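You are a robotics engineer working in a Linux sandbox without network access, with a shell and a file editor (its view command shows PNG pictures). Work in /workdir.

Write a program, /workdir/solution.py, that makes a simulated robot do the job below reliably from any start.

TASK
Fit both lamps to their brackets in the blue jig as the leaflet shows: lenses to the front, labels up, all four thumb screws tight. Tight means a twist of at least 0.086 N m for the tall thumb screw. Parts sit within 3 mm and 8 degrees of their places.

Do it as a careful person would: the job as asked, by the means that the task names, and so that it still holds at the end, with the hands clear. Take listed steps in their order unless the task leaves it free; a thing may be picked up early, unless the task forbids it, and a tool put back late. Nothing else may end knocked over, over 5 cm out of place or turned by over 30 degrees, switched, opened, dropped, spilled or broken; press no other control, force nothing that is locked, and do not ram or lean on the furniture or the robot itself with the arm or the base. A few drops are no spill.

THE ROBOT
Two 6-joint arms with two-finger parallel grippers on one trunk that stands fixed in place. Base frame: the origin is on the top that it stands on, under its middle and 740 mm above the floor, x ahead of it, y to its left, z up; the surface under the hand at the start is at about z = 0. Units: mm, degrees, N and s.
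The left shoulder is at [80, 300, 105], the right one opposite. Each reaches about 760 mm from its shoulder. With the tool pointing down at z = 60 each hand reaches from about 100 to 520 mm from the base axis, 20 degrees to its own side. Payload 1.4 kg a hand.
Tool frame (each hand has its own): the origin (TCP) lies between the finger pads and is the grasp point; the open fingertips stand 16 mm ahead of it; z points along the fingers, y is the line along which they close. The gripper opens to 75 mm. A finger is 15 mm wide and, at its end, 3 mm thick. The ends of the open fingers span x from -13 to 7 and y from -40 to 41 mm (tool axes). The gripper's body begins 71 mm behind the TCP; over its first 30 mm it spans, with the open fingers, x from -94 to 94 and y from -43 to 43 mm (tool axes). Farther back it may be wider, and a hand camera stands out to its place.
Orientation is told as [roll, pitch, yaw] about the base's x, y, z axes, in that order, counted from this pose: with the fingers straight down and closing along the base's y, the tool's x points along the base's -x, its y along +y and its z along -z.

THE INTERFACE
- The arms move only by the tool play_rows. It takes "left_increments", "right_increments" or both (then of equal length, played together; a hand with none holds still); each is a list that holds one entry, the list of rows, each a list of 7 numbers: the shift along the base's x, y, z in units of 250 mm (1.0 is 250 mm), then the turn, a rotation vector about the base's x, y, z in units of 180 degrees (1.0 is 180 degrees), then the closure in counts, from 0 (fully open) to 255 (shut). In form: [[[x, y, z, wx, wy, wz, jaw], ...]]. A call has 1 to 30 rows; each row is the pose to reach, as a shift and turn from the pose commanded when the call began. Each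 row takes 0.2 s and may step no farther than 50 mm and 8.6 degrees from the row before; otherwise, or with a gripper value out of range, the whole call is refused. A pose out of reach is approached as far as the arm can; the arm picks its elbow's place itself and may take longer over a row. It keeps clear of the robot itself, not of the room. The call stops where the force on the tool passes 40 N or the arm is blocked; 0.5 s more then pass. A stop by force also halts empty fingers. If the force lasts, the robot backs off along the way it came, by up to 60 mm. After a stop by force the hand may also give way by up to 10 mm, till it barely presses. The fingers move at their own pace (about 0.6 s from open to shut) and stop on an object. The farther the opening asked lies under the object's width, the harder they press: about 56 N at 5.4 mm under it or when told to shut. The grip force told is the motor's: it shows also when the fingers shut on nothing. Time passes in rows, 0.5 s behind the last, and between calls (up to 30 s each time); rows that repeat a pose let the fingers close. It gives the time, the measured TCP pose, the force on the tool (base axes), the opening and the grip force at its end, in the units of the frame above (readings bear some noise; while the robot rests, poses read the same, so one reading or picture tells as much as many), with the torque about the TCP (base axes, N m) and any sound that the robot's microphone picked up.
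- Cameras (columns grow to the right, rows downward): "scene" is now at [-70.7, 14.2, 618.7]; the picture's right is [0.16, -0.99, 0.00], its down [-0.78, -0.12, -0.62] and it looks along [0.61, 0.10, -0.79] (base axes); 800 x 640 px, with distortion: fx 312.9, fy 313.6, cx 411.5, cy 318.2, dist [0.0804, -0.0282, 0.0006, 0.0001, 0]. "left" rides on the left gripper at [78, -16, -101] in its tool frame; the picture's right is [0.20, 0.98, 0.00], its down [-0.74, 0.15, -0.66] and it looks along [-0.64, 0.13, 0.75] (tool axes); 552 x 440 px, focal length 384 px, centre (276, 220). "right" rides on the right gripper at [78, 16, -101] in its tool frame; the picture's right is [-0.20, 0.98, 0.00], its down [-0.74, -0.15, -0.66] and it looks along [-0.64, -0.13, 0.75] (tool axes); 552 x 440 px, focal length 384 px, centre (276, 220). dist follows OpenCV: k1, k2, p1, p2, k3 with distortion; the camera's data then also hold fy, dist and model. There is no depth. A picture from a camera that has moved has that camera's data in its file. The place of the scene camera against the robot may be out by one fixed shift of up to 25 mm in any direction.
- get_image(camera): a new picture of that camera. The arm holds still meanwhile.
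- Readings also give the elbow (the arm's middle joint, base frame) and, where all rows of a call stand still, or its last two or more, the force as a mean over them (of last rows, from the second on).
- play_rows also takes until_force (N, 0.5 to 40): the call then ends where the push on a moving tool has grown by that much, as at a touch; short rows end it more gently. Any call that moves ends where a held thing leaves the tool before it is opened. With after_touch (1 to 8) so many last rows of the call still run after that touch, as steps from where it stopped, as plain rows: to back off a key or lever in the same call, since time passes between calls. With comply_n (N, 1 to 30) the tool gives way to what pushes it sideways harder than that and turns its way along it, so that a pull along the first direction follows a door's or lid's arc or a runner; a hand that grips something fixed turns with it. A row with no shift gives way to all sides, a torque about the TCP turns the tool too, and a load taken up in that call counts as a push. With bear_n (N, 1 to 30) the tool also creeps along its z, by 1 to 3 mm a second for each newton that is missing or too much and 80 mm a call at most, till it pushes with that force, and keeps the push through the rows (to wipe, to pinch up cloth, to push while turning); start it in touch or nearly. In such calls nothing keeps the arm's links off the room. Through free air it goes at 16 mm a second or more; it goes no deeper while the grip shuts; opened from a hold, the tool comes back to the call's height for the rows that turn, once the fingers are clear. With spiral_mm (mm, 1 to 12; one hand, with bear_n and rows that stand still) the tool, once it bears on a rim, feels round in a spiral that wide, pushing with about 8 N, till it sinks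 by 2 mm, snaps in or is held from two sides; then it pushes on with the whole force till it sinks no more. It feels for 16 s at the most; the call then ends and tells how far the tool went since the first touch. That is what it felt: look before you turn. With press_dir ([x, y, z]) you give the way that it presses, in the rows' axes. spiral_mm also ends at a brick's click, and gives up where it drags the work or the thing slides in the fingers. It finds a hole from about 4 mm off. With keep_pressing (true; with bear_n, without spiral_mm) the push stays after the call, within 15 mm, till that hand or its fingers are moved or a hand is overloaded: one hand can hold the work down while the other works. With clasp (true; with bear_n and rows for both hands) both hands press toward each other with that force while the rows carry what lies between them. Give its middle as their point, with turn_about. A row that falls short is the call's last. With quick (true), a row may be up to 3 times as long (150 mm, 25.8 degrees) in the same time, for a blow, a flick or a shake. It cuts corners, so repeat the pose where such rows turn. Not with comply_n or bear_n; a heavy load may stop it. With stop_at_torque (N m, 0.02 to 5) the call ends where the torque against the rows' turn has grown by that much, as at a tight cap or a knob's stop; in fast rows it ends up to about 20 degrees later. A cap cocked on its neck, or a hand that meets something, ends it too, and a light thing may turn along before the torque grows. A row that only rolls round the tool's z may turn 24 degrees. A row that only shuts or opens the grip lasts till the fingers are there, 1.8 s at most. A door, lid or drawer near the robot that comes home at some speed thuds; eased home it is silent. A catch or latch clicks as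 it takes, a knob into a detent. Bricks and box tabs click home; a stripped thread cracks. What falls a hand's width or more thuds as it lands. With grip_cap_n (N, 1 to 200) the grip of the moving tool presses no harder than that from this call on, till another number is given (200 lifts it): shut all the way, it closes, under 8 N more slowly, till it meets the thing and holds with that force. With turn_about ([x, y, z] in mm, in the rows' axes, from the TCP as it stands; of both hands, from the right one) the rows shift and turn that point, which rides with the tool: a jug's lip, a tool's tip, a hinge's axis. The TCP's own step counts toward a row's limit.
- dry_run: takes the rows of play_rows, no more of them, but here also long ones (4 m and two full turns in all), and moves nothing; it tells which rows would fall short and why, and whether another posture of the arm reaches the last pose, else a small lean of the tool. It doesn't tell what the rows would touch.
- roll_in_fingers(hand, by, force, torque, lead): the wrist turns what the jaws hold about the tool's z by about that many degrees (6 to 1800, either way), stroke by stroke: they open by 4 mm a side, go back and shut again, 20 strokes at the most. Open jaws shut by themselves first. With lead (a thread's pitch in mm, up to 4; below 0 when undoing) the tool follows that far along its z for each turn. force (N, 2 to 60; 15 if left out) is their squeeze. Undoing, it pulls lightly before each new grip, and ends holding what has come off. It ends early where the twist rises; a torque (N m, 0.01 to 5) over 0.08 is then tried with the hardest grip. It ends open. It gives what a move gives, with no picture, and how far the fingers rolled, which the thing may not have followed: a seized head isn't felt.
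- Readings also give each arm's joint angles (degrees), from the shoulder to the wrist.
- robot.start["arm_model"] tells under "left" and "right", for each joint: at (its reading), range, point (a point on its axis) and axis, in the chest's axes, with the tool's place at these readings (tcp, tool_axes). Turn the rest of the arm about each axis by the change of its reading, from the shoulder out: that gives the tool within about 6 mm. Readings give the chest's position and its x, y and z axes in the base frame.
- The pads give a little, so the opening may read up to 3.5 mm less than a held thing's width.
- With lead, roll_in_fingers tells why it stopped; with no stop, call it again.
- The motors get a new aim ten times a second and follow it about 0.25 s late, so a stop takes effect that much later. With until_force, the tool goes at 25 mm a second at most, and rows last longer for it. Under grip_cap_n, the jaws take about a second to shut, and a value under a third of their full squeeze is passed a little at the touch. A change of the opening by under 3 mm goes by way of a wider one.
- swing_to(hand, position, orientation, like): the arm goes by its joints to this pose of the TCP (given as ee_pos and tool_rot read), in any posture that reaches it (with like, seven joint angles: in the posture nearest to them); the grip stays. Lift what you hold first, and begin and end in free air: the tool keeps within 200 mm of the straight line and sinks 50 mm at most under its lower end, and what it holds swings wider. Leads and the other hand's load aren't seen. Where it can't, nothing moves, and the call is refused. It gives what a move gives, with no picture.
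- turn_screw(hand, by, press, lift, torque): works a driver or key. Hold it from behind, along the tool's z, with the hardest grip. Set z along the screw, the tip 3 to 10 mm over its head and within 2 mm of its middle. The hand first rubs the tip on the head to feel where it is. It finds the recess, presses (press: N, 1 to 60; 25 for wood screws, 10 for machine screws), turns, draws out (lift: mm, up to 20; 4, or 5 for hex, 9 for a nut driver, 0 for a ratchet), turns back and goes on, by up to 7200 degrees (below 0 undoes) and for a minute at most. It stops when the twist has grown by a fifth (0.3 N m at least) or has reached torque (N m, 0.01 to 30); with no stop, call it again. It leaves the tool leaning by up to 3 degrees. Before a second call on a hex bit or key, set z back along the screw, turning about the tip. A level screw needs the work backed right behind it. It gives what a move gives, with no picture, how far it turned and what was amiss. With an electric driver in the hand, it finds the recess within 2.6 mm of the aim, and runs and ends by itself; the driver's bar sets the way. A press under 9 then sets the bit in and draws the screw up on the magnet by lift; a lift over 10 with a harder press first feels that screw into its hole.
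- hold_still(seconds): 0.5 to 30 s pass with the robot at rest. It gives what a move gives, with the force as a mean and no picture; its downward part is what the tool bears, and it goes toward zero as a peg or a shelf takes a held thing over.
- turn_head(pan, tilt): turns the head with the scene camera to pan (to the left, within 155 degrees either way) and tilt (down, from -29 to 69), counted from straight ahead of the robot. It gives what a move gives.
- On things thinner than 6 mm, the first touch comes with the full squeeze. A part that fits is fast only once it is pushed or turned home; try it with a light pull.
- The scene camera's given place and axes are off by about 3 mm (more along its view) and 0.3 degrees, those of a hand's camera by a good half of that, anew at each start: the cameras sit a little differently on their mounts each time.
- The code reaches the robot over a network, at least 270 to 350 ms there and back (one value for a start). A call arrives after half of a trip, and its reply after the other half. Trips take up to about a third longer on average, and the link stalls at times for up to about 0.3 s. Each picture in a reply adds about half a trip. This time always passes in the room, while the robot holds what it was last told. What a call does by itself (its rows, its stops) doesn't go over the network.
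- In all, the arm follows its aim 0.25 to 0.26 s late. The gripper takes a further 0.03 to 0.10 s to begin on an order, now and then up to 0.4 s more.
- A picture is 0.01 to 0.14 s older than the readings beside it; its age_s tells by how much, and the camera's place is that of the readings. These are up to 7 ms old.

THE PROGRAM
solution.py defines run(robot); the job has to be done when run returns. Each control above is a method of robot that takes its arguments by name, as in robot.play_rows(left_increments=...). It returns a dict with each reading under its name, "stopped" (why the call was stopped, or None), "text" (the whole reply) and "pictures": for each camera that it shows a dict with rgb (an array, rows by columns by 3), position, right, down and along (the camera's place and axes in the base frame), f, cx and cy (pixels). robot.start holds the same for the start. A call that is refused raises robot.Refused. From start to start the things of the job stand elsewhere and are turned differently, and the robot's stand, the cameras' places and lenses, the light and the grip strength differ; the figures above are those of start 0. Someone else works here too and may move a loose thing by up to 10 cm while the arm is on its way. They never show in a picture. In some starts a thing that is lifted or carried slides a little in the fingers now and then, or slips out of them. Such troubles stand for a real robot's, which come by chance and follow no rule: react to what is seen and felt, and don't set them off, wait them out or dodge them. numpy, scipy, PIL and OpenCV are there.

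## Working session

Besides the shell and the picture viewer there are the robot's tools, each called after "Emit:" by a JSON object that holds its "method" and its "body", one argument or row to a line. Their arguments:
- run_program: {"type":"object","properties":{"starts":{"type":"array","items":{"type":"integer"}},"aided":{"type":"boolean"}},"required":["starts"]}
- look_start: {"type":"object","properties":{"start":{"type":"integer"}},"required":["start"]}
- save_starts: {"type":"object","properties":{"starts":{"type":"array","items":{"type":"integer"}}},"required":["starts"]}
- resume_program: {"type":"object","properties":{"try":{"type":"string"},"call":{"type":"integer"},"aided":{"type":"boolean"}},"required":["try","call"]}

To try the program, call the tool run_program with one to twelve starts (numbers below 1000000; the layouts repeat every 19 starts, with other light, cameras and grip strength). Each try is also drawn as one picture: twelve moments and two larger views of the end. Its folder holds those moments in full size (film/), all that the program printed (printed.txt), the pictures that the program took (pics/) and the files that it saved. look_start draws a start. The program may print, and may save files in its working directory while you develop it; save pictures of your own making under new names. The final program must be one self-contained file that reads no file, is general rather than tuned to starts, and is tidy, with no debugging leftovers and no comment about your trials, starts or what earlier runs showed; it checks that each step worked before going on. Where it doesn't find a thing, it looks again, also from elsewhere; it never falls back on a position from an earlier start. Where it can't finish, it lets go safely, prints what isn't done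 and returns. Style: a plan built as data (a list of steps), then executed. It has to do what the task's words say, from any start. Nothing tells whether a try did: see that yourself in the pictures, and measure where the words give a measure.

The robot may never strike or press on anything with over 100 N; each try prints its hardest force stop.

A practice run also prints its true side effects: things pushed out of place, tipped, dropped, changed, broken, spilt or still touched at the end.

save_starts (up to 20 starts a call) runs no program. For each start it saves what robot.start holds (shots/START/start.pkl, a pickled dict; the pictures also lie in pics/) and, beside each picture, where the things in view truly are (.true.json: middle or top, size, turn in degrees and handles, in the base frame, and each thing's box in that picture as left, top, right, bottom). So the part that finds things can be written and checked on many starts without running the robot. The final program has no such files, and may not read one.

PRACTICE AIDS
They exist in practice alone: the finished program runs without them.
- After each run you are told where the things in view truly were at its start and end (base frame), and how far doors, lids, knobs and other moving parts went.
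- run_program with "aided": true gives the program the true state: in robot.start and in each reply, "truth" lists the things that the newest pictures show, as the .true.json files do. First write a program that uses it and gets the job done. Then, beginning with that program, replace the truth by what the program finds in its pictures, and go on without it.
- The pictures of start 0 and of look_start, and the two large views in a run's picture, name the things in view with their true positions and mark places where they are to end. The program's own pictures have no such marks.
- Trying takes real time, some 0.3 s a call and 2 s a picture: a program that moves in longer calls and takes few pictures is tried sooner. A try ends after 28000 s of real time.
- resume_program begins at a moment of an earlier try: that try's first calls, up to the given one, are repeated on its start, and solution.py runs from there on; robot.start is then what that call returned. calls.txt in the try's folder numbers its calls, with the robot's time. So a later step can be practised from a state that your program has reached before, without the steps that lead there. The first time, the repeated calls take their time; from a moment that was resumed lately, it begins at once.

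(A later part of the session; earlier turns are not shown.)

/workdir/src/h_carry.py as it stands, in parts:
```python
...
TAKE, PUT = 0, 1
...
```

```bash
cd /workdir
cat > dev/ev.sh <<'E'
#!/bin/bash
# ev.sh RUN_START [from-to]: the key events
grep -E "^\[[0-9]+ [0-9]+s\] (ROUTE|EXAMINED|MISSED|TAKEN|PICKED|PUT|INSPECT|LOWERED|PRINT|DROP|GOT|STOPPED|=====|FAILED|SEARCHED|THREAD)" /workdir/runs/$1/log.txt | sed -e 's/  */ /g' -e "s/'//g" -e 's/\.0\([],)]\)/\1/g' -e 's/\. / /g' | cut -c1-${2:-230}
E
chmod +x dev/ev.sh; dev/ev.sh 035_start116 | head -70
```

```text
[14 23s] ===== done get_ready []
[40 96s] ===== done calibrate []
[40 96s] ROUTE LAMP 1 n1 0.4s take l* (367,109) tilt0 lean15 c1
[42 109s] MISSED LAMP True [369.06 108.48 33.3 ] [(lamp, [305, 98, 27], -121, 163), (lamp, [417, 205, 33], -132, 90)]
[47 119s] EXAMINED LAMP [369.06 108.48 33.3 ] -> (LAMP, array([300., 104., 27.]), tilt 161 lean 107, False) [(lamp, [305, 98, 27], -121, 163)]
[47 119s] ROUTE LAMP 2 n1 0.1s take l* (408,211) tilt0 lean15 c1
[59 154s] TAKEN LAMP left True [ 1.56 -0.44 0.12 0.55 0.01 -0.08] 71.4
[60 157s] DROP LAMP 101
[62 161s] ROUTE BRACKET 4 n28 0.9s take l* (194,-1) tilt0 lean15 c3
[75 191s] TAKEN BRACKET left True [-0.95 0.71 -6.19 0.64 0.29 0.23] 0.7
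[76 196s] DROP BRACKET 66
[78 199s] ROUTE SCREW 8 n24 5.4s take r* (313,-251) tilt0 lean30 c7
[92 229s] PICKED right True [ 0.32 -0.25 0.19] 19.2 [ 303.58 -248.14 59.35] lean 0 [(screw, [315, -252, 56], -60, 1)]
[93 234s] DROP SCREW 42
[95 237s] ROUTE SCREW 7 n24 2.7s take r* (338,-294) tilt0 lean30 c7
[110 265s] PICKED right True [ 0.81 -0.3 0.47] 19.2 [ 328.57 -291.57 54.74] lean 0 [(screw, [341, -295, 51], -60, 0)]
[111 269s] DROP SCREW 41
[122 295s] INSPECT LAMP 1 False False []
[126 304s] INSPECT BRACKET 1 False False []
[130 314s] INSPECT LAMP 0 False False []
[134 322s] INSPECT BRACKET 0 False False []
[142 350s] EXAMINED BRACKET [298.58 294.47 28.2 ] -> (BRACKET, array([298., 297., 24.]), tilt 2 lean 2, False) [(bracket, [302, 291, 28], -97, 0)]
[149 375s] EXAMINED BRACKET [167.01 203.83 28.2 ] -> (BRACKET, array([168., 214., 34.]), tilt 1 lean 1, False) [(bracket, [171, 203, 28], -35, 0)]
[149 375s] ROUTE BRACKET 9 n20 0.9s take r* (168,215) tilt1 lean20 c8
[163 418s] TAKEN BRACKET right True [-0.48 0.07 -2.08 0.31 0.45 -0.1 ] 1.0
[172 445s] LOWERED True 0 [ 0.7 0.18 1.03 0.07 -0.58 0.17] [(bracket, [435, -80, 91], -90, 1)]
[178 456s] ===== done seat_part [BRACKET, 1]
[178 456s] INSPECT BRACKET 1 True True [(bracket, [435, -80, 90], -89, 0)]
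[178 456s] ROUTE BRACKET 3 n12 0.3s take l* (297,298) tilt2 lean14 c1
[191 485s] TAKEN BRACKET left True [-0.87 -0.09 -0.99 -0.06 0.27 -0.03] 1.0
[201 515s] LOWERED True 0 [ 0.62 0.2 0.63 -0.28 -0.03 -0.11] [(bracket, [299, -80, 91], -90, 1)]
[207 526s] ===== done seat_part [BRACKET, 0]
[207 526s] INSPECT BRACKET 0 True True [(bracket, [299, -80, 90], -90, 0)]
[212 538s] EXAMINED LAMP [467.32 332.21 33.3 ] -> (LAMP, array([468., 332., 31.]), tilt 91 lean 178, False) [(lamp, [476, 327, 33], 48, 90)]
[217 560s] EXAMINED LAMP [298.57 101.14 30.72] -> None [(lamp, [305, 98, 27], -121, 163)]
[217 560s] ROUTE LAMP 89 n1137 15.4s take l (466,334) tilt178 lean29 c5 put l (345,240) tilt115 lean35 c31 take l (345,240) tilt107 lean47 c14 put l (225,80) tilt12 lean48 c33 take r* (225,80) tilt12 lean8 c5
[230 611s] TAKEN LAMP left False [ 0.04 -0.59 0.66 1.17 -0.26 -0.22] 72.1
[240 638s] PUT LAMP left [345 240 33.3] lean 115 [344.29 243.55 55.57] [(lamp, [351, 230, 27], 0, 180)]
[245 648s] EXAMINED LAMP [344.25 242.46 53.1 ] -> (LAMP, array([344., 233., 29.]), tilt 178 lean 92, False) [(lamp, [351, 230, 27], 0, 180)]
[245 648s] ROUTE LAMP 52 n586 9.9s take l (344,233) tilt92 lean2 c4 put l (225,80) tilt73 lean17 c30 take l* (225,80) tilt73 lean33 c13
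[259 691s] TAKEN LAMP left False [ 1.14 -0.92 -1.41 -0.86 2.3 -0.17] 66.5
[268 718s] PUT LAMP left [225 80 33.3] lean 73 [223.86 80.94 38.96] [(lamp, [240, 85, 27], 30, 180)]
[273 729s] EXAMINED LAMP [224.54 81.33 36.37] -> (LAMP, array([236., 86., 27.]), tilt 178 lean 88, False) [(lamp, [240, 85, 27], 30, 180)]
[273 729s] ROUTE LAMP 51 n874 16.0s take l (236,86) tilt88 lean2 c3 put l (225,80) tilt73 lean17 c28 take l* (225,80) tilt73 lean33 c14
[298 812s] TAKEN LAMP left False [-5 -0.47 2.49 -0.23 -1.27 0.47] 71.8
[308 836s] PUT LAMP left [225 80 33.3] lean 73 [225.71 78.87 35.97] [(lamp, [231, 74, 27], -28, 163)]
[313 846s] EXAMINED LAMP [226.11 79.55 33.39] -> (LAMP, array([227., 75., 29.]), tilt 164 lean 90, False) [(lamp, [231, 74, 27], -28, 163)]
[313 846s] ROUTE LAMP 45 n401 7.7s take r (227,75) tilt90 lean34 c8 put r (150,20) tilt12 lean48 c34 take r* (150,20) tilt12 lean8 c1
[351 970s] TAKEN LAMP right False [-0.53 0.22 0.28 -4.06 2.06 1.09] 67.9
[361 1000s] PUT LAMP right [150 20 33.3] lean 12 [150 21.43 46.83] [(lamp, [153, 16, 35], -122, 109)]
[366 1012s] EXAMINED LAMP [151.32 23.72 46.3 ] -> (LAMP, array([149., 19., 41.]), tilt 109 lean 91, False) [(lamp, [153, 16, 35], -122, 109)]
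[366 1012s] ROUTE LAMP 67 n317 2.0s take r (148,17) tilt91 lean41 c14 put r (150,-20) tilt73 lean34 c33 take l* (150,-20) tilt73 lean33 c14
[378 1053s] TAKEN LAMP right False [-1.32 -0.1 -1.63 -1 -4.54 -0.61] 66.5
[388 1080s] PUT LAMP right [150 -20 33.3] lean 73 [150.73 -19.22 37.49] [(lamp, [164, -20, 27], 121, 180)]
[395 1098s] EXAMINED LAMP [151.41 -18.81 34.91] -> (LAMP, array([159., -19., 32.]), tilt 179 lean 90, False) [(lamp, [164, -20, 27], 121, 180)]
[395 1098s] ROUTE LAMP 49 n951 11.9s take r (159,-19) tilt90 lean45 c10 put r (225,80) tilt12 lean33 c35 take r* (225,80) tilt12 lean8 c3
[409 1156s] TAKEN LAMP right False [ 0.22 0.11 -2.23 -0.41 -1.19 0.42] 66.5
[418 1179s] PUT LAMP right [225 80 33.3] lean 12 [224.12 79.65 45.77] [(lamp, [237, 74, 35], -179, 109)]
[425 1203s] EXAMINED LAMP [226.77 79.66 45.24] -> (LAMP, array([231., 77., 35.]), tilt 111 lean 90, False) [(lamp, [237, 74, 35], -179, 109)]
[425 1203s] ROUTE LAMP 59 n448 6.4s take r (229,77) tilt90 lean39 c8 put r (225,80) tilt73 lean34 c32 take l* (225,80) tilt73 lean33 c14
[439 1264s] TAKEN LAMP right False [-1.24 0.54 -8.52 -0.18 -8.44 0.04] 66.5
[449 1291s] PUT LAMP right [225 80 33.3] lean 73 [225.61 80.55 44.73] [(lamp, [228, 79, 27], -28, 163)]
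[456 1316s] EXAMINED LAMP [226.02 81.24 42.15] -> (LAMP, array([224., 81., 30.]), tilt 163 lean 89, False) [(lamp, [228, 79, 27], -28, 163)]
[456 1316s] ROUTE LAMP 45 n401 5.3s take r (223,80) tilt89 lean33 c8 put r (150,20) tilt12 lean48 c34 take r* (150,20) tilt12 lean8 c1
[489 1428s] TAKEN LAMP right False [-2.02 -0.01 -0.83 -3.41 1.75 0.21] 67.5
[499 1458s] PUT LAMP right [150 20 33.3] lean 12 [150.02 23.27 47.56] [(lamp, [153, 18, 35], -121, 109)]
[504 1469s] EXAMINED LAMP [151.34 25.57 47.04] -> (LAMP, array([149., 22., 41.]), tilt 109 lean 91, False) [(lamp, [153, 18, 35], -121, 109)]
[504 1469s] ROUTE LAMP 67 n317 5.8s take r (148,20) tilt91 lean41 c14 put r (150,-20) tilt73 lean34 c33 take l* (150,-20) tilt73 lean33 c14
[517 1517s] TAKEN LAMP right False [-1.04 -0.03 -1.79 -1.08 -4.21 -0.67] 66.5
[528 1546s] PUT LAMP right [150 -20 33.3] lean 73 [149.07 -19 40.55] [(lamp, [164, -21, 27], 118, 180)]
```

```bash
cd /workdir; dev/ev.sh 035_start121 200 | grep -v "INSPECT.*False False" | sed -n '8,75p'
```

```text
[69 172s] DROP BRACKET 57
[77 192s] EXAMINED SCREW [312.24 -78.44 8.5 ] -> None [(screw, [315, -77, 9], -73, 0)]
[77 192s] ROUTE SCREW 7 n24 2.0s take r* (177,-122) tilt0 lean30 c6
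[90 226s] PICKED right True [-0.39 0.43 0.65] 19.3 [ 173.92 -120.56 64.18] lean 1 [(screw, [178, -118, 55], -95, 3)]
[91 232s] DROP SCREW 42
[93 235s] ROUTE SCREW 7 n24 2.6s take r* (170,-171) tilt0 lean30 c6
[106 261s] PICKED right True [0.47 0.58 0.27] 19.2 [ 167.96 -169.57 63.96] lean 1 [(screw, [172, -167, 55], -99, 2)]
[107 264s] DROP SCREW 57
[138 346s] EXAMINED BRACKET [228.04 296.8 28.2 ] -> (BRACKET, array([230., 303., 25.]), tilt 1 lean 1, False) [(bracket, [228, 299, 28], -110, 0)]
[143 370s] EXAMINED BRACKET [186.79 127.99 28.2 ] -> (BRACKET, array([189., 127., 28.]), tilt 0 lean 0, False) [(bracket, [189, 129, 28], -105, 0)]
[143 370s] ROUTE BRACKET 3 n4 0.3s take l* (188,127) tilt0 lean15 c1
[155 400s] TAKEN BRACKET left True [-1.94 -0.17 -2.09 0.03 -0.21 0.13] 0.8
[165 430s] LOWERED True 0 [ 0.79 0.93 0.65 0.37 -0.28 -0.13] [(bracket, [434, 20, 90], -90, 1)]
[171 441s] ===== done seat_part [BRACKET, 1]
[171 441s] INSPECT BRACKET 1 True True [(bracket, [435, 20, 90], -90, 0)]
[171 441s] ROUTE BRACKET 10 n43 0.5s take l* (230,303) tilt1 lean4 c8
[184 468s] TAKEN BRACKET left True [-1.83 -0.08 -1.52 -0.17 0.32 0.11] 0.8
[193 491s] LOWERED True 0 [ 1.62 1.11 1.13 -0.31 -0.36 0.03] [(bracket, [299, 21, 91], -90, 1)]
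[199 501s] ===== done seat_part [BRACKET, 0]
[199 501s] INSPECT BRACKET 0 True True [(bracket, [299, 20, 90], -90, 0)]
[204 512s] EXAMINED LAMP [353.89 228.97 33.3 ] -> (LAMP, array([355., 230., 33.]), tilt 89 lean 1, False) [(lamp, [358, 233, 33], -62, 90)]
[209 533s] EXAMINED LAMP [529.92 411.68 33.3 ] -> (LAMP, array([535., 410., 34.]), tilt 96 lean 174, False) [(lamp, [532, 413, 33], -44, 90)]
[209 533s] ROUTE LAMP 5 n3 0.8s take l* (352,229) tilt1 lean26 c4
[222 575s] TAKEN LAMP left True [-1.62 -0.34 0.6 -0.18 0.17 -0.8 ] 71.2
[234 614s] LOWERED True 0 [ 0.14 -0.74 3.81 -0.33 -1.08 -0.23] [(bracket, [435, 20, 90], -90, 0), (lamp, [441, 20, 109], -90, 91)]
[240 625s] ===== done seat_part [LAMP, 1]
[240 625s] INSPECT LAMP 1 True True [(bracket, [435, 20, 90], -90, 0), (lamp, [441, 19, 108], -90, 90)]
[240 625s] ROUTE LAMP 113 n1034 12.1s take l (537,412) tilt174 lean21 c4 put l (150,60) tilt180 lean15 c27 take r (150,60) tilt180 lean45 c8 put r (435,-260) tilt107 lean28 c28 take r (435,-260) tilt1
[254 669s] TAKEN LAMP left False [-1.84 -0.34 -1.89 0.44 7.1 0.75] 72.0
[264 696s] PUT LAMP left [150 60 33.3] lean 180 [151.05 58.8 39.44] [(lamp, [153, 65, 33], -179, 90)]
[270 715s] EXAMINED LAMP [151.04 61.5 39.43] -> (LAMP, array([151., 58., 38.]), tilt 88 lean 178, False) [(lamp, [153, 65, 33], -179, 90)]
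[270 715s] ROUTE LAMP 81 n330 9.1s take r (152,56) tilt178 lean32 c3 put r (435,-260) tilt115 lean35 c33 take r (435,-260) tilt107 lean17 c6 put r (165,140) tilt73 lean17 c29 take l* (165,140) tilt73 
[284 765s] TAKEN LAMP right False [-0.43 0.6 2.14 -1 0.44 -0.41] 72.0
[296 798s] PUT LAMP right [ 435 -260 33.3] lean 115 [ 434.06 -260.1 31.34] [(lamp, [439, -276, 27], 0, 163)]
[301 808s] EXAMINED LAMP [ 434.07 -261.24 28.89] -> (LAMP, array([ 435., -283., 30.]), tilt 164 lean 92, False) [(lamp, [439, -276, 27], 0, 163)]
[301 808s] ROUTE LAMP 45 n175 1.5s take r (435,-284) tilt92 lean16 c6 put r (165,140) tilt73 lean17 c29 take l* (165,140) tilt73 lean43 c9
[314 850s] TAKEN LAMP right False [ 0.73 0.96 -4.34 0.59 2.12 -0.04] 66.4
[325 882s] PUT LAMP right [165 140 33.3] lean 73 [164.15 139.2 40.88] [(lamp, [175, 152, 27], 60, 180)]
[330 891s] EXAMINED LAMP [164.54 139.88 38.29] -> (LAMP, array([172., 151., 30.]), tilt 174 lean 84, False) [(lamp, [175, 152, 27], 60, 180)]
[330 891s] ROUTE LAMP 44 n152 6.3s take l (172,151) tilt84 lean10 c4 put l (165,140) tilt73 lean2 c29 take l* (165,140) tilt73 lean43 c8
[345 944s] TAKEN LAMP left False [-3.59 -0.74 -1.09 3.07 -2.99 0.51] 72.0
[355 968s] PUT LAMP left [165 140 33.3] lean 73 [165.36 140.01 34.41] [(lamp, [176, 146, 27], 122, 180)]
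[362 987s] EXAMINED LAMP [166.06 140.4 31.83] -> (LAMP, array([171., 147., 31.]), tilt 177 lean 88, False) [(lamp, [176, 146, 27], 122, 180)]
[362 987s] ROUTE LAMP 46 n142 1.5s take l (171,147) tilt88 lean13 c6 put l (165,140) tilt73 lean2 c29 take l* (165,140) tilt73 lean43 c8
[378 1044s] TAKEN LAMP left False [ 0.34 -0.27 2.27 -1.97 3 -0.64] 71.9
[390 1076s] PUT LAMP left [165 140 33.3] lean 73 [166.09 139.24 35.52] [(lamp, [170, 142, 27], -59, 163)]
[397 1096s] EXAMINED LAMP [166.79 139.62 32.93] -> (LAMP, array([164., 140., 33.]), tilt 163 lean 107, False) [(lamp, [170, 142, 27], -59, 163)]
[397 1096s] ROUTE LAMP 45 n138 1.4s take l (163,140) tilt107 lean3 c7 put l (195,180) tilt73 lean32 c28 take l* (195,180) tilt73 lean43 c8
[401 1122s] MISSED LAMP True [164.11 140.31 32.72] [(lamp, [170, 142, 27], -59, 163)]
[408 1141s] EXAMINED LAMP [164.11 140.31 32.72] -> (LAMP, array([164., 140., 33.]), tilt 163 lean 73, False) [(lamp, [170, 142, 27], -59, 163)]
[408 1141s] ROUTE LAMP 13 n6 0.2s take l* (163,140) tilt73 lean38 c11
[423 1191s] TAKEN LAMP left True [-1.61 -0.6 -1.04 0.62 4.79 -0.13] 71.2
[433 1229s] LOWERED False 0 [-1.32 0.63 40.56 -0.14 -0.11 -0.16] [(lamp, [303, 20, 146], -91, 92), (bracket, [299, 20, 90], -90, 0)]
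[443 1262s] LOWERED False -1.5 [-1.28 1.29 41.67 -0.23 -0.22 0.01] [(lamp, [303, 21, 147], -91, 92), (bracket, [299, 20, 90], -90, 0)]
[454 1297s] LOWERED False 1.5 [ 1.92 0.21 39.5 0.1 -0.17 0.04] [(lamp, [306, 19, 145], -91, 92), (bracket, [299, 20, 90], -90, 0)]
[454 1297s] PRINT Could not put a lamp into the front bracket: the part does not go into its nest.
[458 1311s] INSPECT LAMP 1 True True [(bracket, [435, 20, 90], -90, 0), (lamp, [441, 19, 108], -90, 90)]
[464 1323s] INSPECT BRACKET 0 True True [(bracket, [299, 20, 90], -90, 0)]
[476 1357s] PUT LAMP left [150 60 33.3] lean 0 [149.82 59.57 37.75] [(lamp, [155, 59, 33], -150, 90)]
[482 1375s] EXAMINED LAMP [151.17 57.24 37.75] -> (LAMP, array([151., 58., 37.]), tilt 95 lean 175, False) [(lamp, [155, 59, 33], -150, 90)]
[482 1375s] ROUTE LAMP 81 n159 1.9s take l (150,61) tilt175 lean25 c4 put l (195,180) tilt115 lean35 c31 take l (195,180) tilt107 lean17 c6 put l (345,240) tilt73 lean17 c28 take l* (345,240) tilt73 l
[498 1435s] TAKEN LAMP left False [-2.37 -0.51 1.12 1.19 -0.5 0.79] 71.9
[507 1461s] PUT LAMP left [195 180 33.3] lean 115 [194.37 179.58 36.85] [(lamp, [189, 167, 27], 154, 180)]
[512 1472s] EXAMINED LAMP [193.79 178.6 34.4 ] -> (LAMP, array([190., 167., 29.]), tilt 176 lean 93, False) [(lamp, [189, 167, 27], 154, 180)]
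[512 1472s] ROUTE LAMP 31 n2 0.5s take l* (190,168) tilt93 lean48 c29
[525 1516s] TAKEN LAMP left True [-2.04 0.06 -0.03 -1.27 1.38 -1.34] 67.8
[535 1555s] LOWERED False 0 [-0.35 0.4 41.24 -0.1 -0.24 0.02] [(lamp, [303, 19, 147], 88, 91), (bracket, [299, 20, 90], -90, 0)]
[544 1585s] LOWERED False -1.5 [-2.5 0.6 42.36 -0.5 -0.24 -0.11] [(lamp, [302, 21, 147], 89, 92), (bracket, [299, 20, 90], -90, 0)]
```

```bash
cd /workdir; for s in 114 120 121 122 123 124 125 126 128 129 132; do echo == $s; dev/ev.sh 035_start$s 260| grep -E "EXAMINED" | sed -e 's/EXAMINED //' -e 's/array//' -e 's/\[[-0-9. ]*\] ->/->/' | cut -c1-130 | head -14; done
```

```text
== 114
[136 320s] BRACKET -> (BRACKET, ([194., 195., 27.]), tilt 0 lean 0, False) [(bracket, [202, 192, 28], -62, 0)]
[141 342s] BRACKET -> (BRACKET, ([272., 311., 26.]), tilt 1 lean 1, False) [(bracket, [281, 307, 28], 110, 0)]
[206 513s] LAMP -> (LAMP, ([396., 266., 33.]), tilt 90 lean 0, False) [(lamp, [409, 263, 33], -115, 90)]
[211 534s] LAMP -> (LAMP, ([473., 121., 27.]), tilt 176 lean 93, False) [(lamp, [480, 118, 27], -151, 180)]
[295 788s] LAMP -> (LAMP, ([477., 121., 26.]), tilt 178 lean 91, False) [(lamp, [482, 119, 27], -144, 180)]
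[328 893s] LAMP -> (LAMP, ([152., 38., 33.]), tilt 162 lean 72, False) [(lamp, [161, 36, 27], -150, 163)]
[362 990s] SCREW -> (SCREW, ([ 356., -227., 4.]), tilt 180 lean 180, np.False_) [(screw, [363, -230, 9], -141, 180)]
[367 1008s] SCREW -> (SCREW, ([ 380., -120., 4.]), tilt 180 lean 180, np.False_) [(screw, [387, -124, 9], -31, 180)]
[403 1118s] SCREW -> (SCREW, ([169., 48., 11.]), tilt 90 lean 90, np.False_) [(screw, [178, 43, 10], -32, 90)]
[434 1199s] SCREW -> (SCREW, ([ 368., -243., 2.]), tilt 43 lean 43, np.False_) [(screw, [375, -246, 7], -162, 43)]
[489 1348s] SCREW -> (SCREW, ([159., -7., 12.]), tilt 90 lean 90, np.False_) [(screw, [169, -7, 10], 150, 90)]
[516 1420s] SCREW -> (SCREW, ([350., 237., 6.]), tilt 43 lean 43, np.False_) [(screw, [359, 233, 7], -114, 43)]
== 120
[49 118s] SCREW -> (SCREW, ([ 379., -160., 4.]), tilt 0 lean 0, np.False_) [(screw, [380, -156, 9], -161, 0)]
[112 270s] BRACKET -> (BRACKET, ([208., 111., 26.]), tilt 1 lean 1, False) [(bracket, [204, 114, 28], -30, 0)]
[117 291s] BRACKET -> (BRACKET, ([300., 259., 27.]), tilt 0 lean 0, False) [(bracket, [295, 261, 28], -60, 0)]
[183 465s] LAMP -> (LAMP, ([398., 150., 34.]), tilt 89 lean 1, False) [(lamp, [398, 157, 33], -49, 90)]
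[188 487s] LAMP -> (LAMP, ([436., 299., 33.]), tilt 89 lean 1, False) [(lamp, [433, 304, 33], -97, 90)]
[251 655s] SCREW -> (SCREW, ([ 347., -229., 6.]), tilt 180 lean 180, np.False_) [(screw, [350, -223, 9], 101, 180)]
[256 673s] SCREW -> (SCREW, ([ 390., -184., 5.]), tilt 180 lean 180, np.False_) [(screw, [392, -178, 9], -142, 180)]
[290 777s] SCREW -> (SCREW, ([182., 89., 12.]), tilt 90 lean 90, np.False_) [(screw, [182, 87, 10], -28, 90)]
[321 856s] SCREW -> (SCREW, ([ 397., -303., 3.]), tilt 43 lean 43, np.False_) [(screw, [401, -295, 7], -139, 43)]
[378 1008s] SCREW -> (SCREW, ([ 349., -247., 7.]), tilt 90 lean 90, np.False_) [(screw, [352, -241, 10], 0, 90)]
[406 1076s] SCREW -> None [(screw, [178, 75, 7], 7, 43)]
[415 1106s] SCREW -> None [(screw, [178, 75, 7], 7, 43)]
[425 1137s] SCREW -> None [(screw, [178, 75, 7], 7, 43)]
[435 1168s] SCREW -> None [(screw, [178, 75, 7], 7, 43)]
== 121
[77 192s] SCREW -> None [(screw, [315, -77, 9], -73, 0)]
[138 346s] BRACKET -> (BRACKET, ([230., 303., 25.]), tilt 1 lean 1, False) [(bracket, [228, 299, 28], -110, 0)]
[143 370s] BRACKET -> (BRACKET, ([189., 127., 28.]), tilt 0 lean 0, False) [(bracket, [189, 129, 28], -105, 0)]
[204 512s] LAMP -> (LAMP, ([355., 230., 33.]), tilt 89 lean 1, False) [(lamp, [358, 233, 33], -62, 90)]
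[209 533s] LAMP -> (LAMP, ([535., 410., 34.]), tilt 96 lean 174, False) [(lamp, [532, 413, 33], -44, 90)]
[270 715s] LAMP -> (LAMP, ([151., 58., 38.]), tilt 88 lean 178, False) [(lamp, [153, 65, 33], -179, 90)]
[301 808s] LAMP -> (LAMP, ([ 435., -283., 30.]), tilt 164 lean 92, False) [(lamp, [439, -276, 27], 0, 163)]
[330 891s] LAMP -> (LAMP, ([172., 151., 30.]), tilt 174 lean 84, False) [(lamp, [175, 152, 27], 60, 180)]
[362 987s] LAMP -> (LAMP, ([171., 147., 31.]), tilt 177 lean 88, False) [(lamp, [176, 146, 27], 122, 180)]
[397 1096s] LAMP -> (LAMP, ([164., 140., 33.]), tilt 163 lean 107, False) [(lamp, [170, 142, 27], -59, 163)]
[408 1141s] LAMP -> (LAMP, ([164., 140., 33.]), tilt 163 lean 73, False) [(lamp, [170, 142, 27], -59, 163)]
[482 1375s] LAMP -> (LAMP, ([151., 58., 37.]), tilt 95 lean 175, False) [(lamp, [155, 59, 33], -150, 90)]
[512 1472s] LAMP -> (LAMP, ([190., 167., 29.]), tilt 176 lean 93, False) [(lamp, [189, 167, 27], 154, 180)]
[582 1696s] LAMP -> (LAMP, ([149., 58., 37.]), tilt 96 lean 174, False) [(lamp, [153, 59, 33], 29, 90)]
== 122
[135 325s] BRACKET -> (BRACKET, ([211., 239., 26.]), tilt 1 lean 1, False) [(bracket, [215, 236, 28], 58, 0)]
[140 348s] BRACKET -> (BRACKET, ([252., 323., 27.]), tilt 1 lean 1, False) [(bracket, [258, 320, 28], -62, 0)]
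[197 488s] BRACKET -> (BRACKET, ([258., 179., 28.]), tilt 0 lean 0, False) [(bracket, [264, 178, 28], 90, 0)]
[230 570s] LAMP -> (LAMP, ([379., 261., 34.]), tilt 109 lean 91, False) [(lamp, [387, 258, 35], -39, 109)]
[235 592s] LAMP -> (LAMP, ([482., 316., 34.]), tilt 89 lean 1, False) [(lamp, [492, 317, 33], -61, 90)]
[294 754s] LAMP -> (LAMP, ([347., 238., 30.]), tilt 162 lean 72, False) [(lamp, [353, 236, 27], 121, 163)]
[329 856s] SCREW -> (SCREW, ([ 365., -159., 4.]), tilt 43 lean 43, np.False_) [(screw, [371, -158, 7], -55, 43)]
[334 874s] SCREW -> (SCREW, ([ 372., -222., 5.]), tilt 180 lean 180, np.False_) [(screw, [377, -222, 9], 59, 180)]
[390 1025s] SCREW -> (SCREW, ([196., 134., 11.]), tilt 90 lean 90, np.False_) [(screw, [202, 134, 10], -30, 90)]
[420 1102s] SCREW -> (SCREW, ([352., 236., 6.]), tilt 43 lean 43, np.False_) [(screw, [357, 234, 7], 19, 43)]
== 123
[79 180s] SCREW -> (SCREW, ([ 350., -105., 4.]), tilt 0 lean 0, np.False_) [(screw, [366, -103, 9], 0, 0)]
[138 322s] BRACKET -> (BRACKET, ([300., 241., 25.]), tilt 1 lean 1, False) [(bracket, [310, 244, 28], 32, 0)]
[144 351s] BRACKET -> None []
[211 525s] LAMP -> (LAMP, ([377., 150., 34.]), tilt 89 lean 1, False) [(lamp, [394, 155, 33], -98, 90)]
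[216 549s] LAMP -> (LAMP, ([267., 126., 34.]), tilt 89 lean 1, False) [(lamp, [283, 130, 33], -101, 90)]
[281 723s] SCREW -> (SCREW, ([ 398., -197., 4.]), tilt 180 lean 180, np.False_) [(screw, [415, -191, 9], -19, 180)]
[286 740s] SCREW -> (SCREW, ([ 448., -431., 5.]), tilt 180 lean 180, np.False_) [(screw, [467, -424, 9], -121, 180)]
[320 841s] SCREW -> (SCREW, ([350., 245., 8.]), tilt 90 lean 90, np.False_) [(screw, [360, 247, 10], -179, 90)]
[351 925s] SCREW -> (SCREW, ([149., 85., 12.]), tilt 43 lean 43, np.False_) [(screw, [164, 87, 7], -109, 43)]
[408 1072s] SCREW -> (SCREW, ([ 425., -288., 6.]), tilt 90 lean 90, np.False_) [(screw, [445, -281, 10], 179, 90)]
[440 1162s] SCREW -> (SCREW, ([153., 79., 10.]), tilt 43 lean 43, np.False_) [(screw, [168, 80, 7], -122, 43)]
== 124
[49 120s] SCREW -> None [(screw, [394, -139, 9], -22, 0)]
[87 221s] BRACKET -> (BRACKET, ([210., 133., 26.]), tilt 0 lean 0, False) [(bracket, [187, 137, 28], 8, 0)]
[93 250s] BRACKET -> (BRACKET, ([182., 222., 27.]), tilt 1 lean 1, False) [(bracket, [163, 222, 28], -70, 0)]
[158 420s] LAMP -> (LAMP, ([368., 265., 33.]), tilt 89 lean 1, False) [(lamp, [350, 268, 33], -92, 90)]
[163 442s] LAMP -> (LAMP, ([404., 171., 33.]), tilt 89 lean 1, False) [(lamp, [387, 174, 33], -115, 90)]
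[226 614s] SCREW -> None [(screw, [394, -139, 9], -22, 0)]
[234 642s] SCREW -> None [(screw, [394, -139, 9], -22, 0)]
[242 669s] SCREW -> (SCREW, ([ 412., -142., 6.]), tilt 0 lean 0, np.False_) [(screw, [394, -139, 9], -22, 0)]
== 125
[49 126s] SCREW -> None [(screw, [336, -32, 9], 169, 0)]
[86 229s] BRACKET -> (BRACKET, ([184., 234., 26.]), tilt 1 lean 1, False) [(bracket, [175, 233, 28], -64, 0)]
[91 251s] BRACKET -> (BRACKET, ([217., 382., 26.]), tilt 1 lean 1, False) [(bracket, [204, 377, 28], -66, 0)]
[198 522s] BRACKET -> (BRACKET, ([269., 279., 25.]), tilt 1 lean 1, False) [(bracket, [256, 277, 28], -89, 0)]
[230 604s] LAMP -> (LAMP, ([395., 259., 34.]), tilt 89 lean 1, False) [(lamp, [387, 261, 33], -95, 90)]
[235 629s] LAMP -> (LAMP, ([474., 382., 35.]), tilt 89 lean 1, False) [(lamp, [464, 387, 33], -55, 90)]
[302 817s] SCREW -> None [(screw, [336, -32, 9], 169, 0)]
[310 847s] SCREW -> None [(screw, [336, -32, 9], 169, 0)]
[318 877s] SCREW -> None [(screw, [336, -32, 9], 169, 0)]
[326 905s] SCREW -> None [(screw, [336, -32, 9], 169, 0)]
[334 934s] SCREW -> None [(screw, [336, -32, 9], 169, 0)]
[342 962s] SCREW -> None [(screw, [336, -32, 9], 169, 0)]
[350 991s] SCREW -> None [(screw, [336, -32, 9], 169, 0)]
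[358 1020s] SCREW -> None [(screw, [336, -32, 9], 169, 0)]
== 126
[76 181s] SCREW -> (SCREW, ([251., 15., 13.]), tilt 43 lean 43, np.False_) [(screw, [238, 20, 9], 67, 0)]
[110 268s] BRACKET -> (BRACKET, ([182., 394., 26.]), tilt 1 lean 1, False) [(bracket, [184, 390, 28], 43, 0)]
[117 299s] BRACKET -> (BRACKET, ([192., 271., 12.]), tilt 90 lean 90, False) [(bracket, [189, 270, 15], 76, 90)]
[175 456s] BRACKET -> (BRACKET, ([254., 312., 12.]), tilt 89 lean 89, False) [(bracket, [251, 309, 15], 0, 90)]
[230 624s] LAMP -> (LAMP, ([333., 392., 33.]), tilt 90 lean 91, False) [(lamp, [336, 389, 33], 110, 90)]
[235 649s] LAMP -> (LAMP, ([397., 434., 33.]), tilt 91 lean 177, False) [(lamp, [401, 429, 33], -94, 90)]
[265 752s] LAMP -> (LAMP, ([326., -62., 30.]), tilt 161 lean 71, False) [(lamp, [314, -62, 27], 123, 163)]
[301 869s] LAMP -> (LAMP, ([326., -58., 33.]), tilt 89 lean 1, False) [(lamp, [317, -60, 33], -122, 90)]
[361 1050s] LAMP -> (LAMP, ([ 327., -106., 28.]), tilt 175 lean 85, False) [(lamp, [315, -106, 27], -62, 180)]
[390 1133s] LAMP -> (LAMP, ([ 329., -146., 29.]), tilt 156 lean 66, False) [(lamp, [317, -145, 27], -31, 163)]
[427 1243s] SCREW -> (SCREW, ([249., 16., 11.]), tilt 0 lean 0, np.False_) [(screw, [238, 20, 9], 67, 0)]
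== 128
[84 206s] SCREW -> None []
[151 364s] BRACKET -> (BRACKET, ([348., 401., 26.]), tilt 1 lean 1, False) [(bracket, [347, 401, 28], -139, 0)]
[190 474s] LAMP -> (LAMP, ([441., 252., 34.]), tilt 89 lean 1, False) [(lamp, [446, 256, 33], -104, 90)]
[196 499s] SCREW -> (SCREW, ([ 253., -392., 6.]), tilt 43 lean 43, np.False_) [(screw, [266, -390, 7], -156, 43)]
[202 517s] LAMP -> (BRACKET, ([265., 313., 11.]), tilt 89 lean 89, False) [(bracket, [263, 311, 15], -51, 90), (lamp, [294, 341, 2
[214 554s] BRACKET -> (BRACKET, ([264., 312., 12.]), tilt 90 lean 90, False) [(bracket, [263, 311, 15], -51, 90), (lamp, [294, 341
[226 594s] BRACKET -> (BRACKET, ([264., 312., 12.]), tilt 90 lean 90, False) [(bracket, [263, 311, 15], -51, 90), (lamp, [294, 341
[238 631s] BRACKET -> (BRACKET, ([264., 312., 12.]), tilt 90 lean 90, False) [(bracket, [263, 311, 15], -51, 90), (lamp, [294, 341
[250 672s] BRACKET -> None [(bracket, [263, 311, 15], -51, 90), (lamp, [294, 341, 27], 155, 180)]
[258 709s] SCREW -> (SCREW, ([ 275., -155., 7.]), tilt 180 lean 180, np.False_) [(screw, [284, -154, 9], -107, 180)]
[263 726s] SCREW -> (SCREW, ([247., -48., 10.]), tilt 90 lean 90, np.False_) [(screw, [255, -49, 10], -59, 90)]
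[270 750s] LAMP -> (BRACKET, ([265., 313., 11.]), tilt 89 lean 89, False) [(bracket, [263, 311, 15], -51, 90), (lamp, [294, 341, 2
[282 787s] BRACKET -> (BRACKET, ([264., 312., 12.]), tilt 90 lean 90, False) [(bracket, [263, 311, 15], -51, 90), (lamp, [294, 341
[294 824s] BRACKET -> (BRACKET, ([264., 313., 12.]), tilt 90 lean 90, False) [(bracket, [263, 311, 15], -51, 90), (lamp, [294, 341
== 129
[79 198s] SCREW -> (SCREW, ([293., -49., 4.]), tilt 0 lean 0, np.False_) [(screw, [292, -52, 9], 151, 0)]
[142 351s] BRACKET -> (BRACKET, ([208., 359., 27.]), tilt 1 lean 1, False) [(bracket, [210, 357, 28], -70, 0)]
[147 373s] BRACKET -> (BRACKET, ([243., 186., 12.]), tilt 90 lean 90, False) [(bracket, [243, 186, 15], -11, 90)]
[174 442s] BRACKET -> (BRACKET, ([257., 321., 27.]), tilt 0 lean 0, False) [(bracket, [259, 320, 28], -30, 0)]
[231 590s] BRACKET -> (BRACKET, ([301., 241., 26.]), tilt 1 lean 1, False) [(bracket, [301, 240, 28], 89, 0)]
[264 675s] LAMP -> (LAMP, ([377., 371., 35.]), tilt 90 lean 0, False) [(lamp, [383, 371, 33], -100, 90)]
[269 697s] LAMP -> None [(lamp, [432, 161, 35], 177, 109)]
[308 815s] LAMP -> (LAMP, ([430., 162., 34.]), tilt 111 lean 89, False) [(lamp, [432, 161, 35], 177, 109)]
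[343 936s] LAMP -> (LAMP, ([152., 160., 34.]), tilt 162 lean 72, False) [(lamp, [155, 161, 27], -150, 163)]
[378 1041s] LAMP -> (LAMP, ([162., 147., 36.]), tilt 164 lean 106, False) [(lamp, [164, 151, 28], -153, 161)]
[407 1123s] LAMP -> (LAMP, ([ 317., -259., 28.]), tilt 161 lean 71, False) [(lamp, [316, -257, 27], 149, 163)]
[444 1231s] SCREW -> None [(screw, [346, -127, 7], 152, 43)]
[449 1251s] SCREW -> (SCREW, ([ 390., -167., 6.]), tilt 90 lean 90, np.False_) [(screw, [388, -168, 10], -76, 90)]
[476 1326s] SCREW -> None [(screw, [341, -231, 7], -162, 43)]
== 132
[102 235s] BRACKET -> (BRACKET, ([197., 74., 27.]), tilt 0 lean 0, False) [(bracket, [192, 71, 28], -124, 0)]
[109 268s] BRACKET -> (BRACKET, ([136., 252., 32.]), tilt 1 lean 1, False) [(bracket, [139, 244, 28], -96, 0)]
[167 421s] BRACKET -> (BRACKET, ([164., 124., 31.]), tilt 1 lean 1, False) [(bracket, [164, 116, 28], -91, 0)]
[204 517s] LAMP -> (LAMP, ([274., 278., 34.]), tilt 89 lean 1, False) [(lamp, [282, 270, 33], -77, 90)]
[209 541s] LAMP -> (LAMP, ([326., 53., 33.]), tilt 159 lean 73, False) [(lamp, [324, 45, 30], 147, 161)]
[264 687s] LAMP -> (LAMP, ([195., 131., 29.]), tilt 162 lean 83, False) [(lamp, [194, 128, 27], -31, 163)]
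[271 715s] LAMP -> (LAMP, ([195., 131., 29.]), tilt 163 lean 73, False) [(lamp, [194, 128, 27], -31, 163)]
[388 1002s] SCREW -> None []
```

```bash
cd /workdir; ls; wc -l src/*.py; ls dev
```

```text
dev
pics
runs
shots
solution.py
src
start0
  100 src/a_geom.py
  238 src/b_vision.py
   84 src/c_parts.py
  253 src/d_arm.py
   92 src/e_find.py
  189 src/f_cell.py
  261 src/g_survey.py
  384 src/h_carry.py
  207 src/i_screws.py
  101 src/j_plan.py
 1909 total
an2.py
ba1.py
ba10.py
ba2.py
ba3.py
ba4.py
ba5.py
ba6.py
ba7.py
ba8.py
ba9.py
base.py
drop.py
dv.py
e1.py
e2.py
e3.py
e4.py
ed.py
ev.sh
f1.py
f2.py
fake.py
full.py
half.py
hook.py
lib.py
mk.sh
mock.py
mont.py
mot.py
rec.py
res.py
s_settle.py
s_take.py
s_twist.py
src_033
src_ctx4
src_ctx6
src_ctx7
src_ctx8
src_ctx9
t1.py
t_58.py
t_85.py
t_br.py
t_clear.py
t_drop.py
t_fore.py
t_pick.py
t_reach.py
t_rec.py
t_rec2.py
t_self.py
t_self2.py
t_self3.py
t_self4.py
t_spin.py
t_st.py
vis.py
x1.py
x10.py
x11.py
x12.py
x13.py
x14.py
x15.py
x16.py
x2.py
x3.py
x4.py
x5.py
x6.py
x7.py
x8.py
x9.py
xc.py
zoom.py
```

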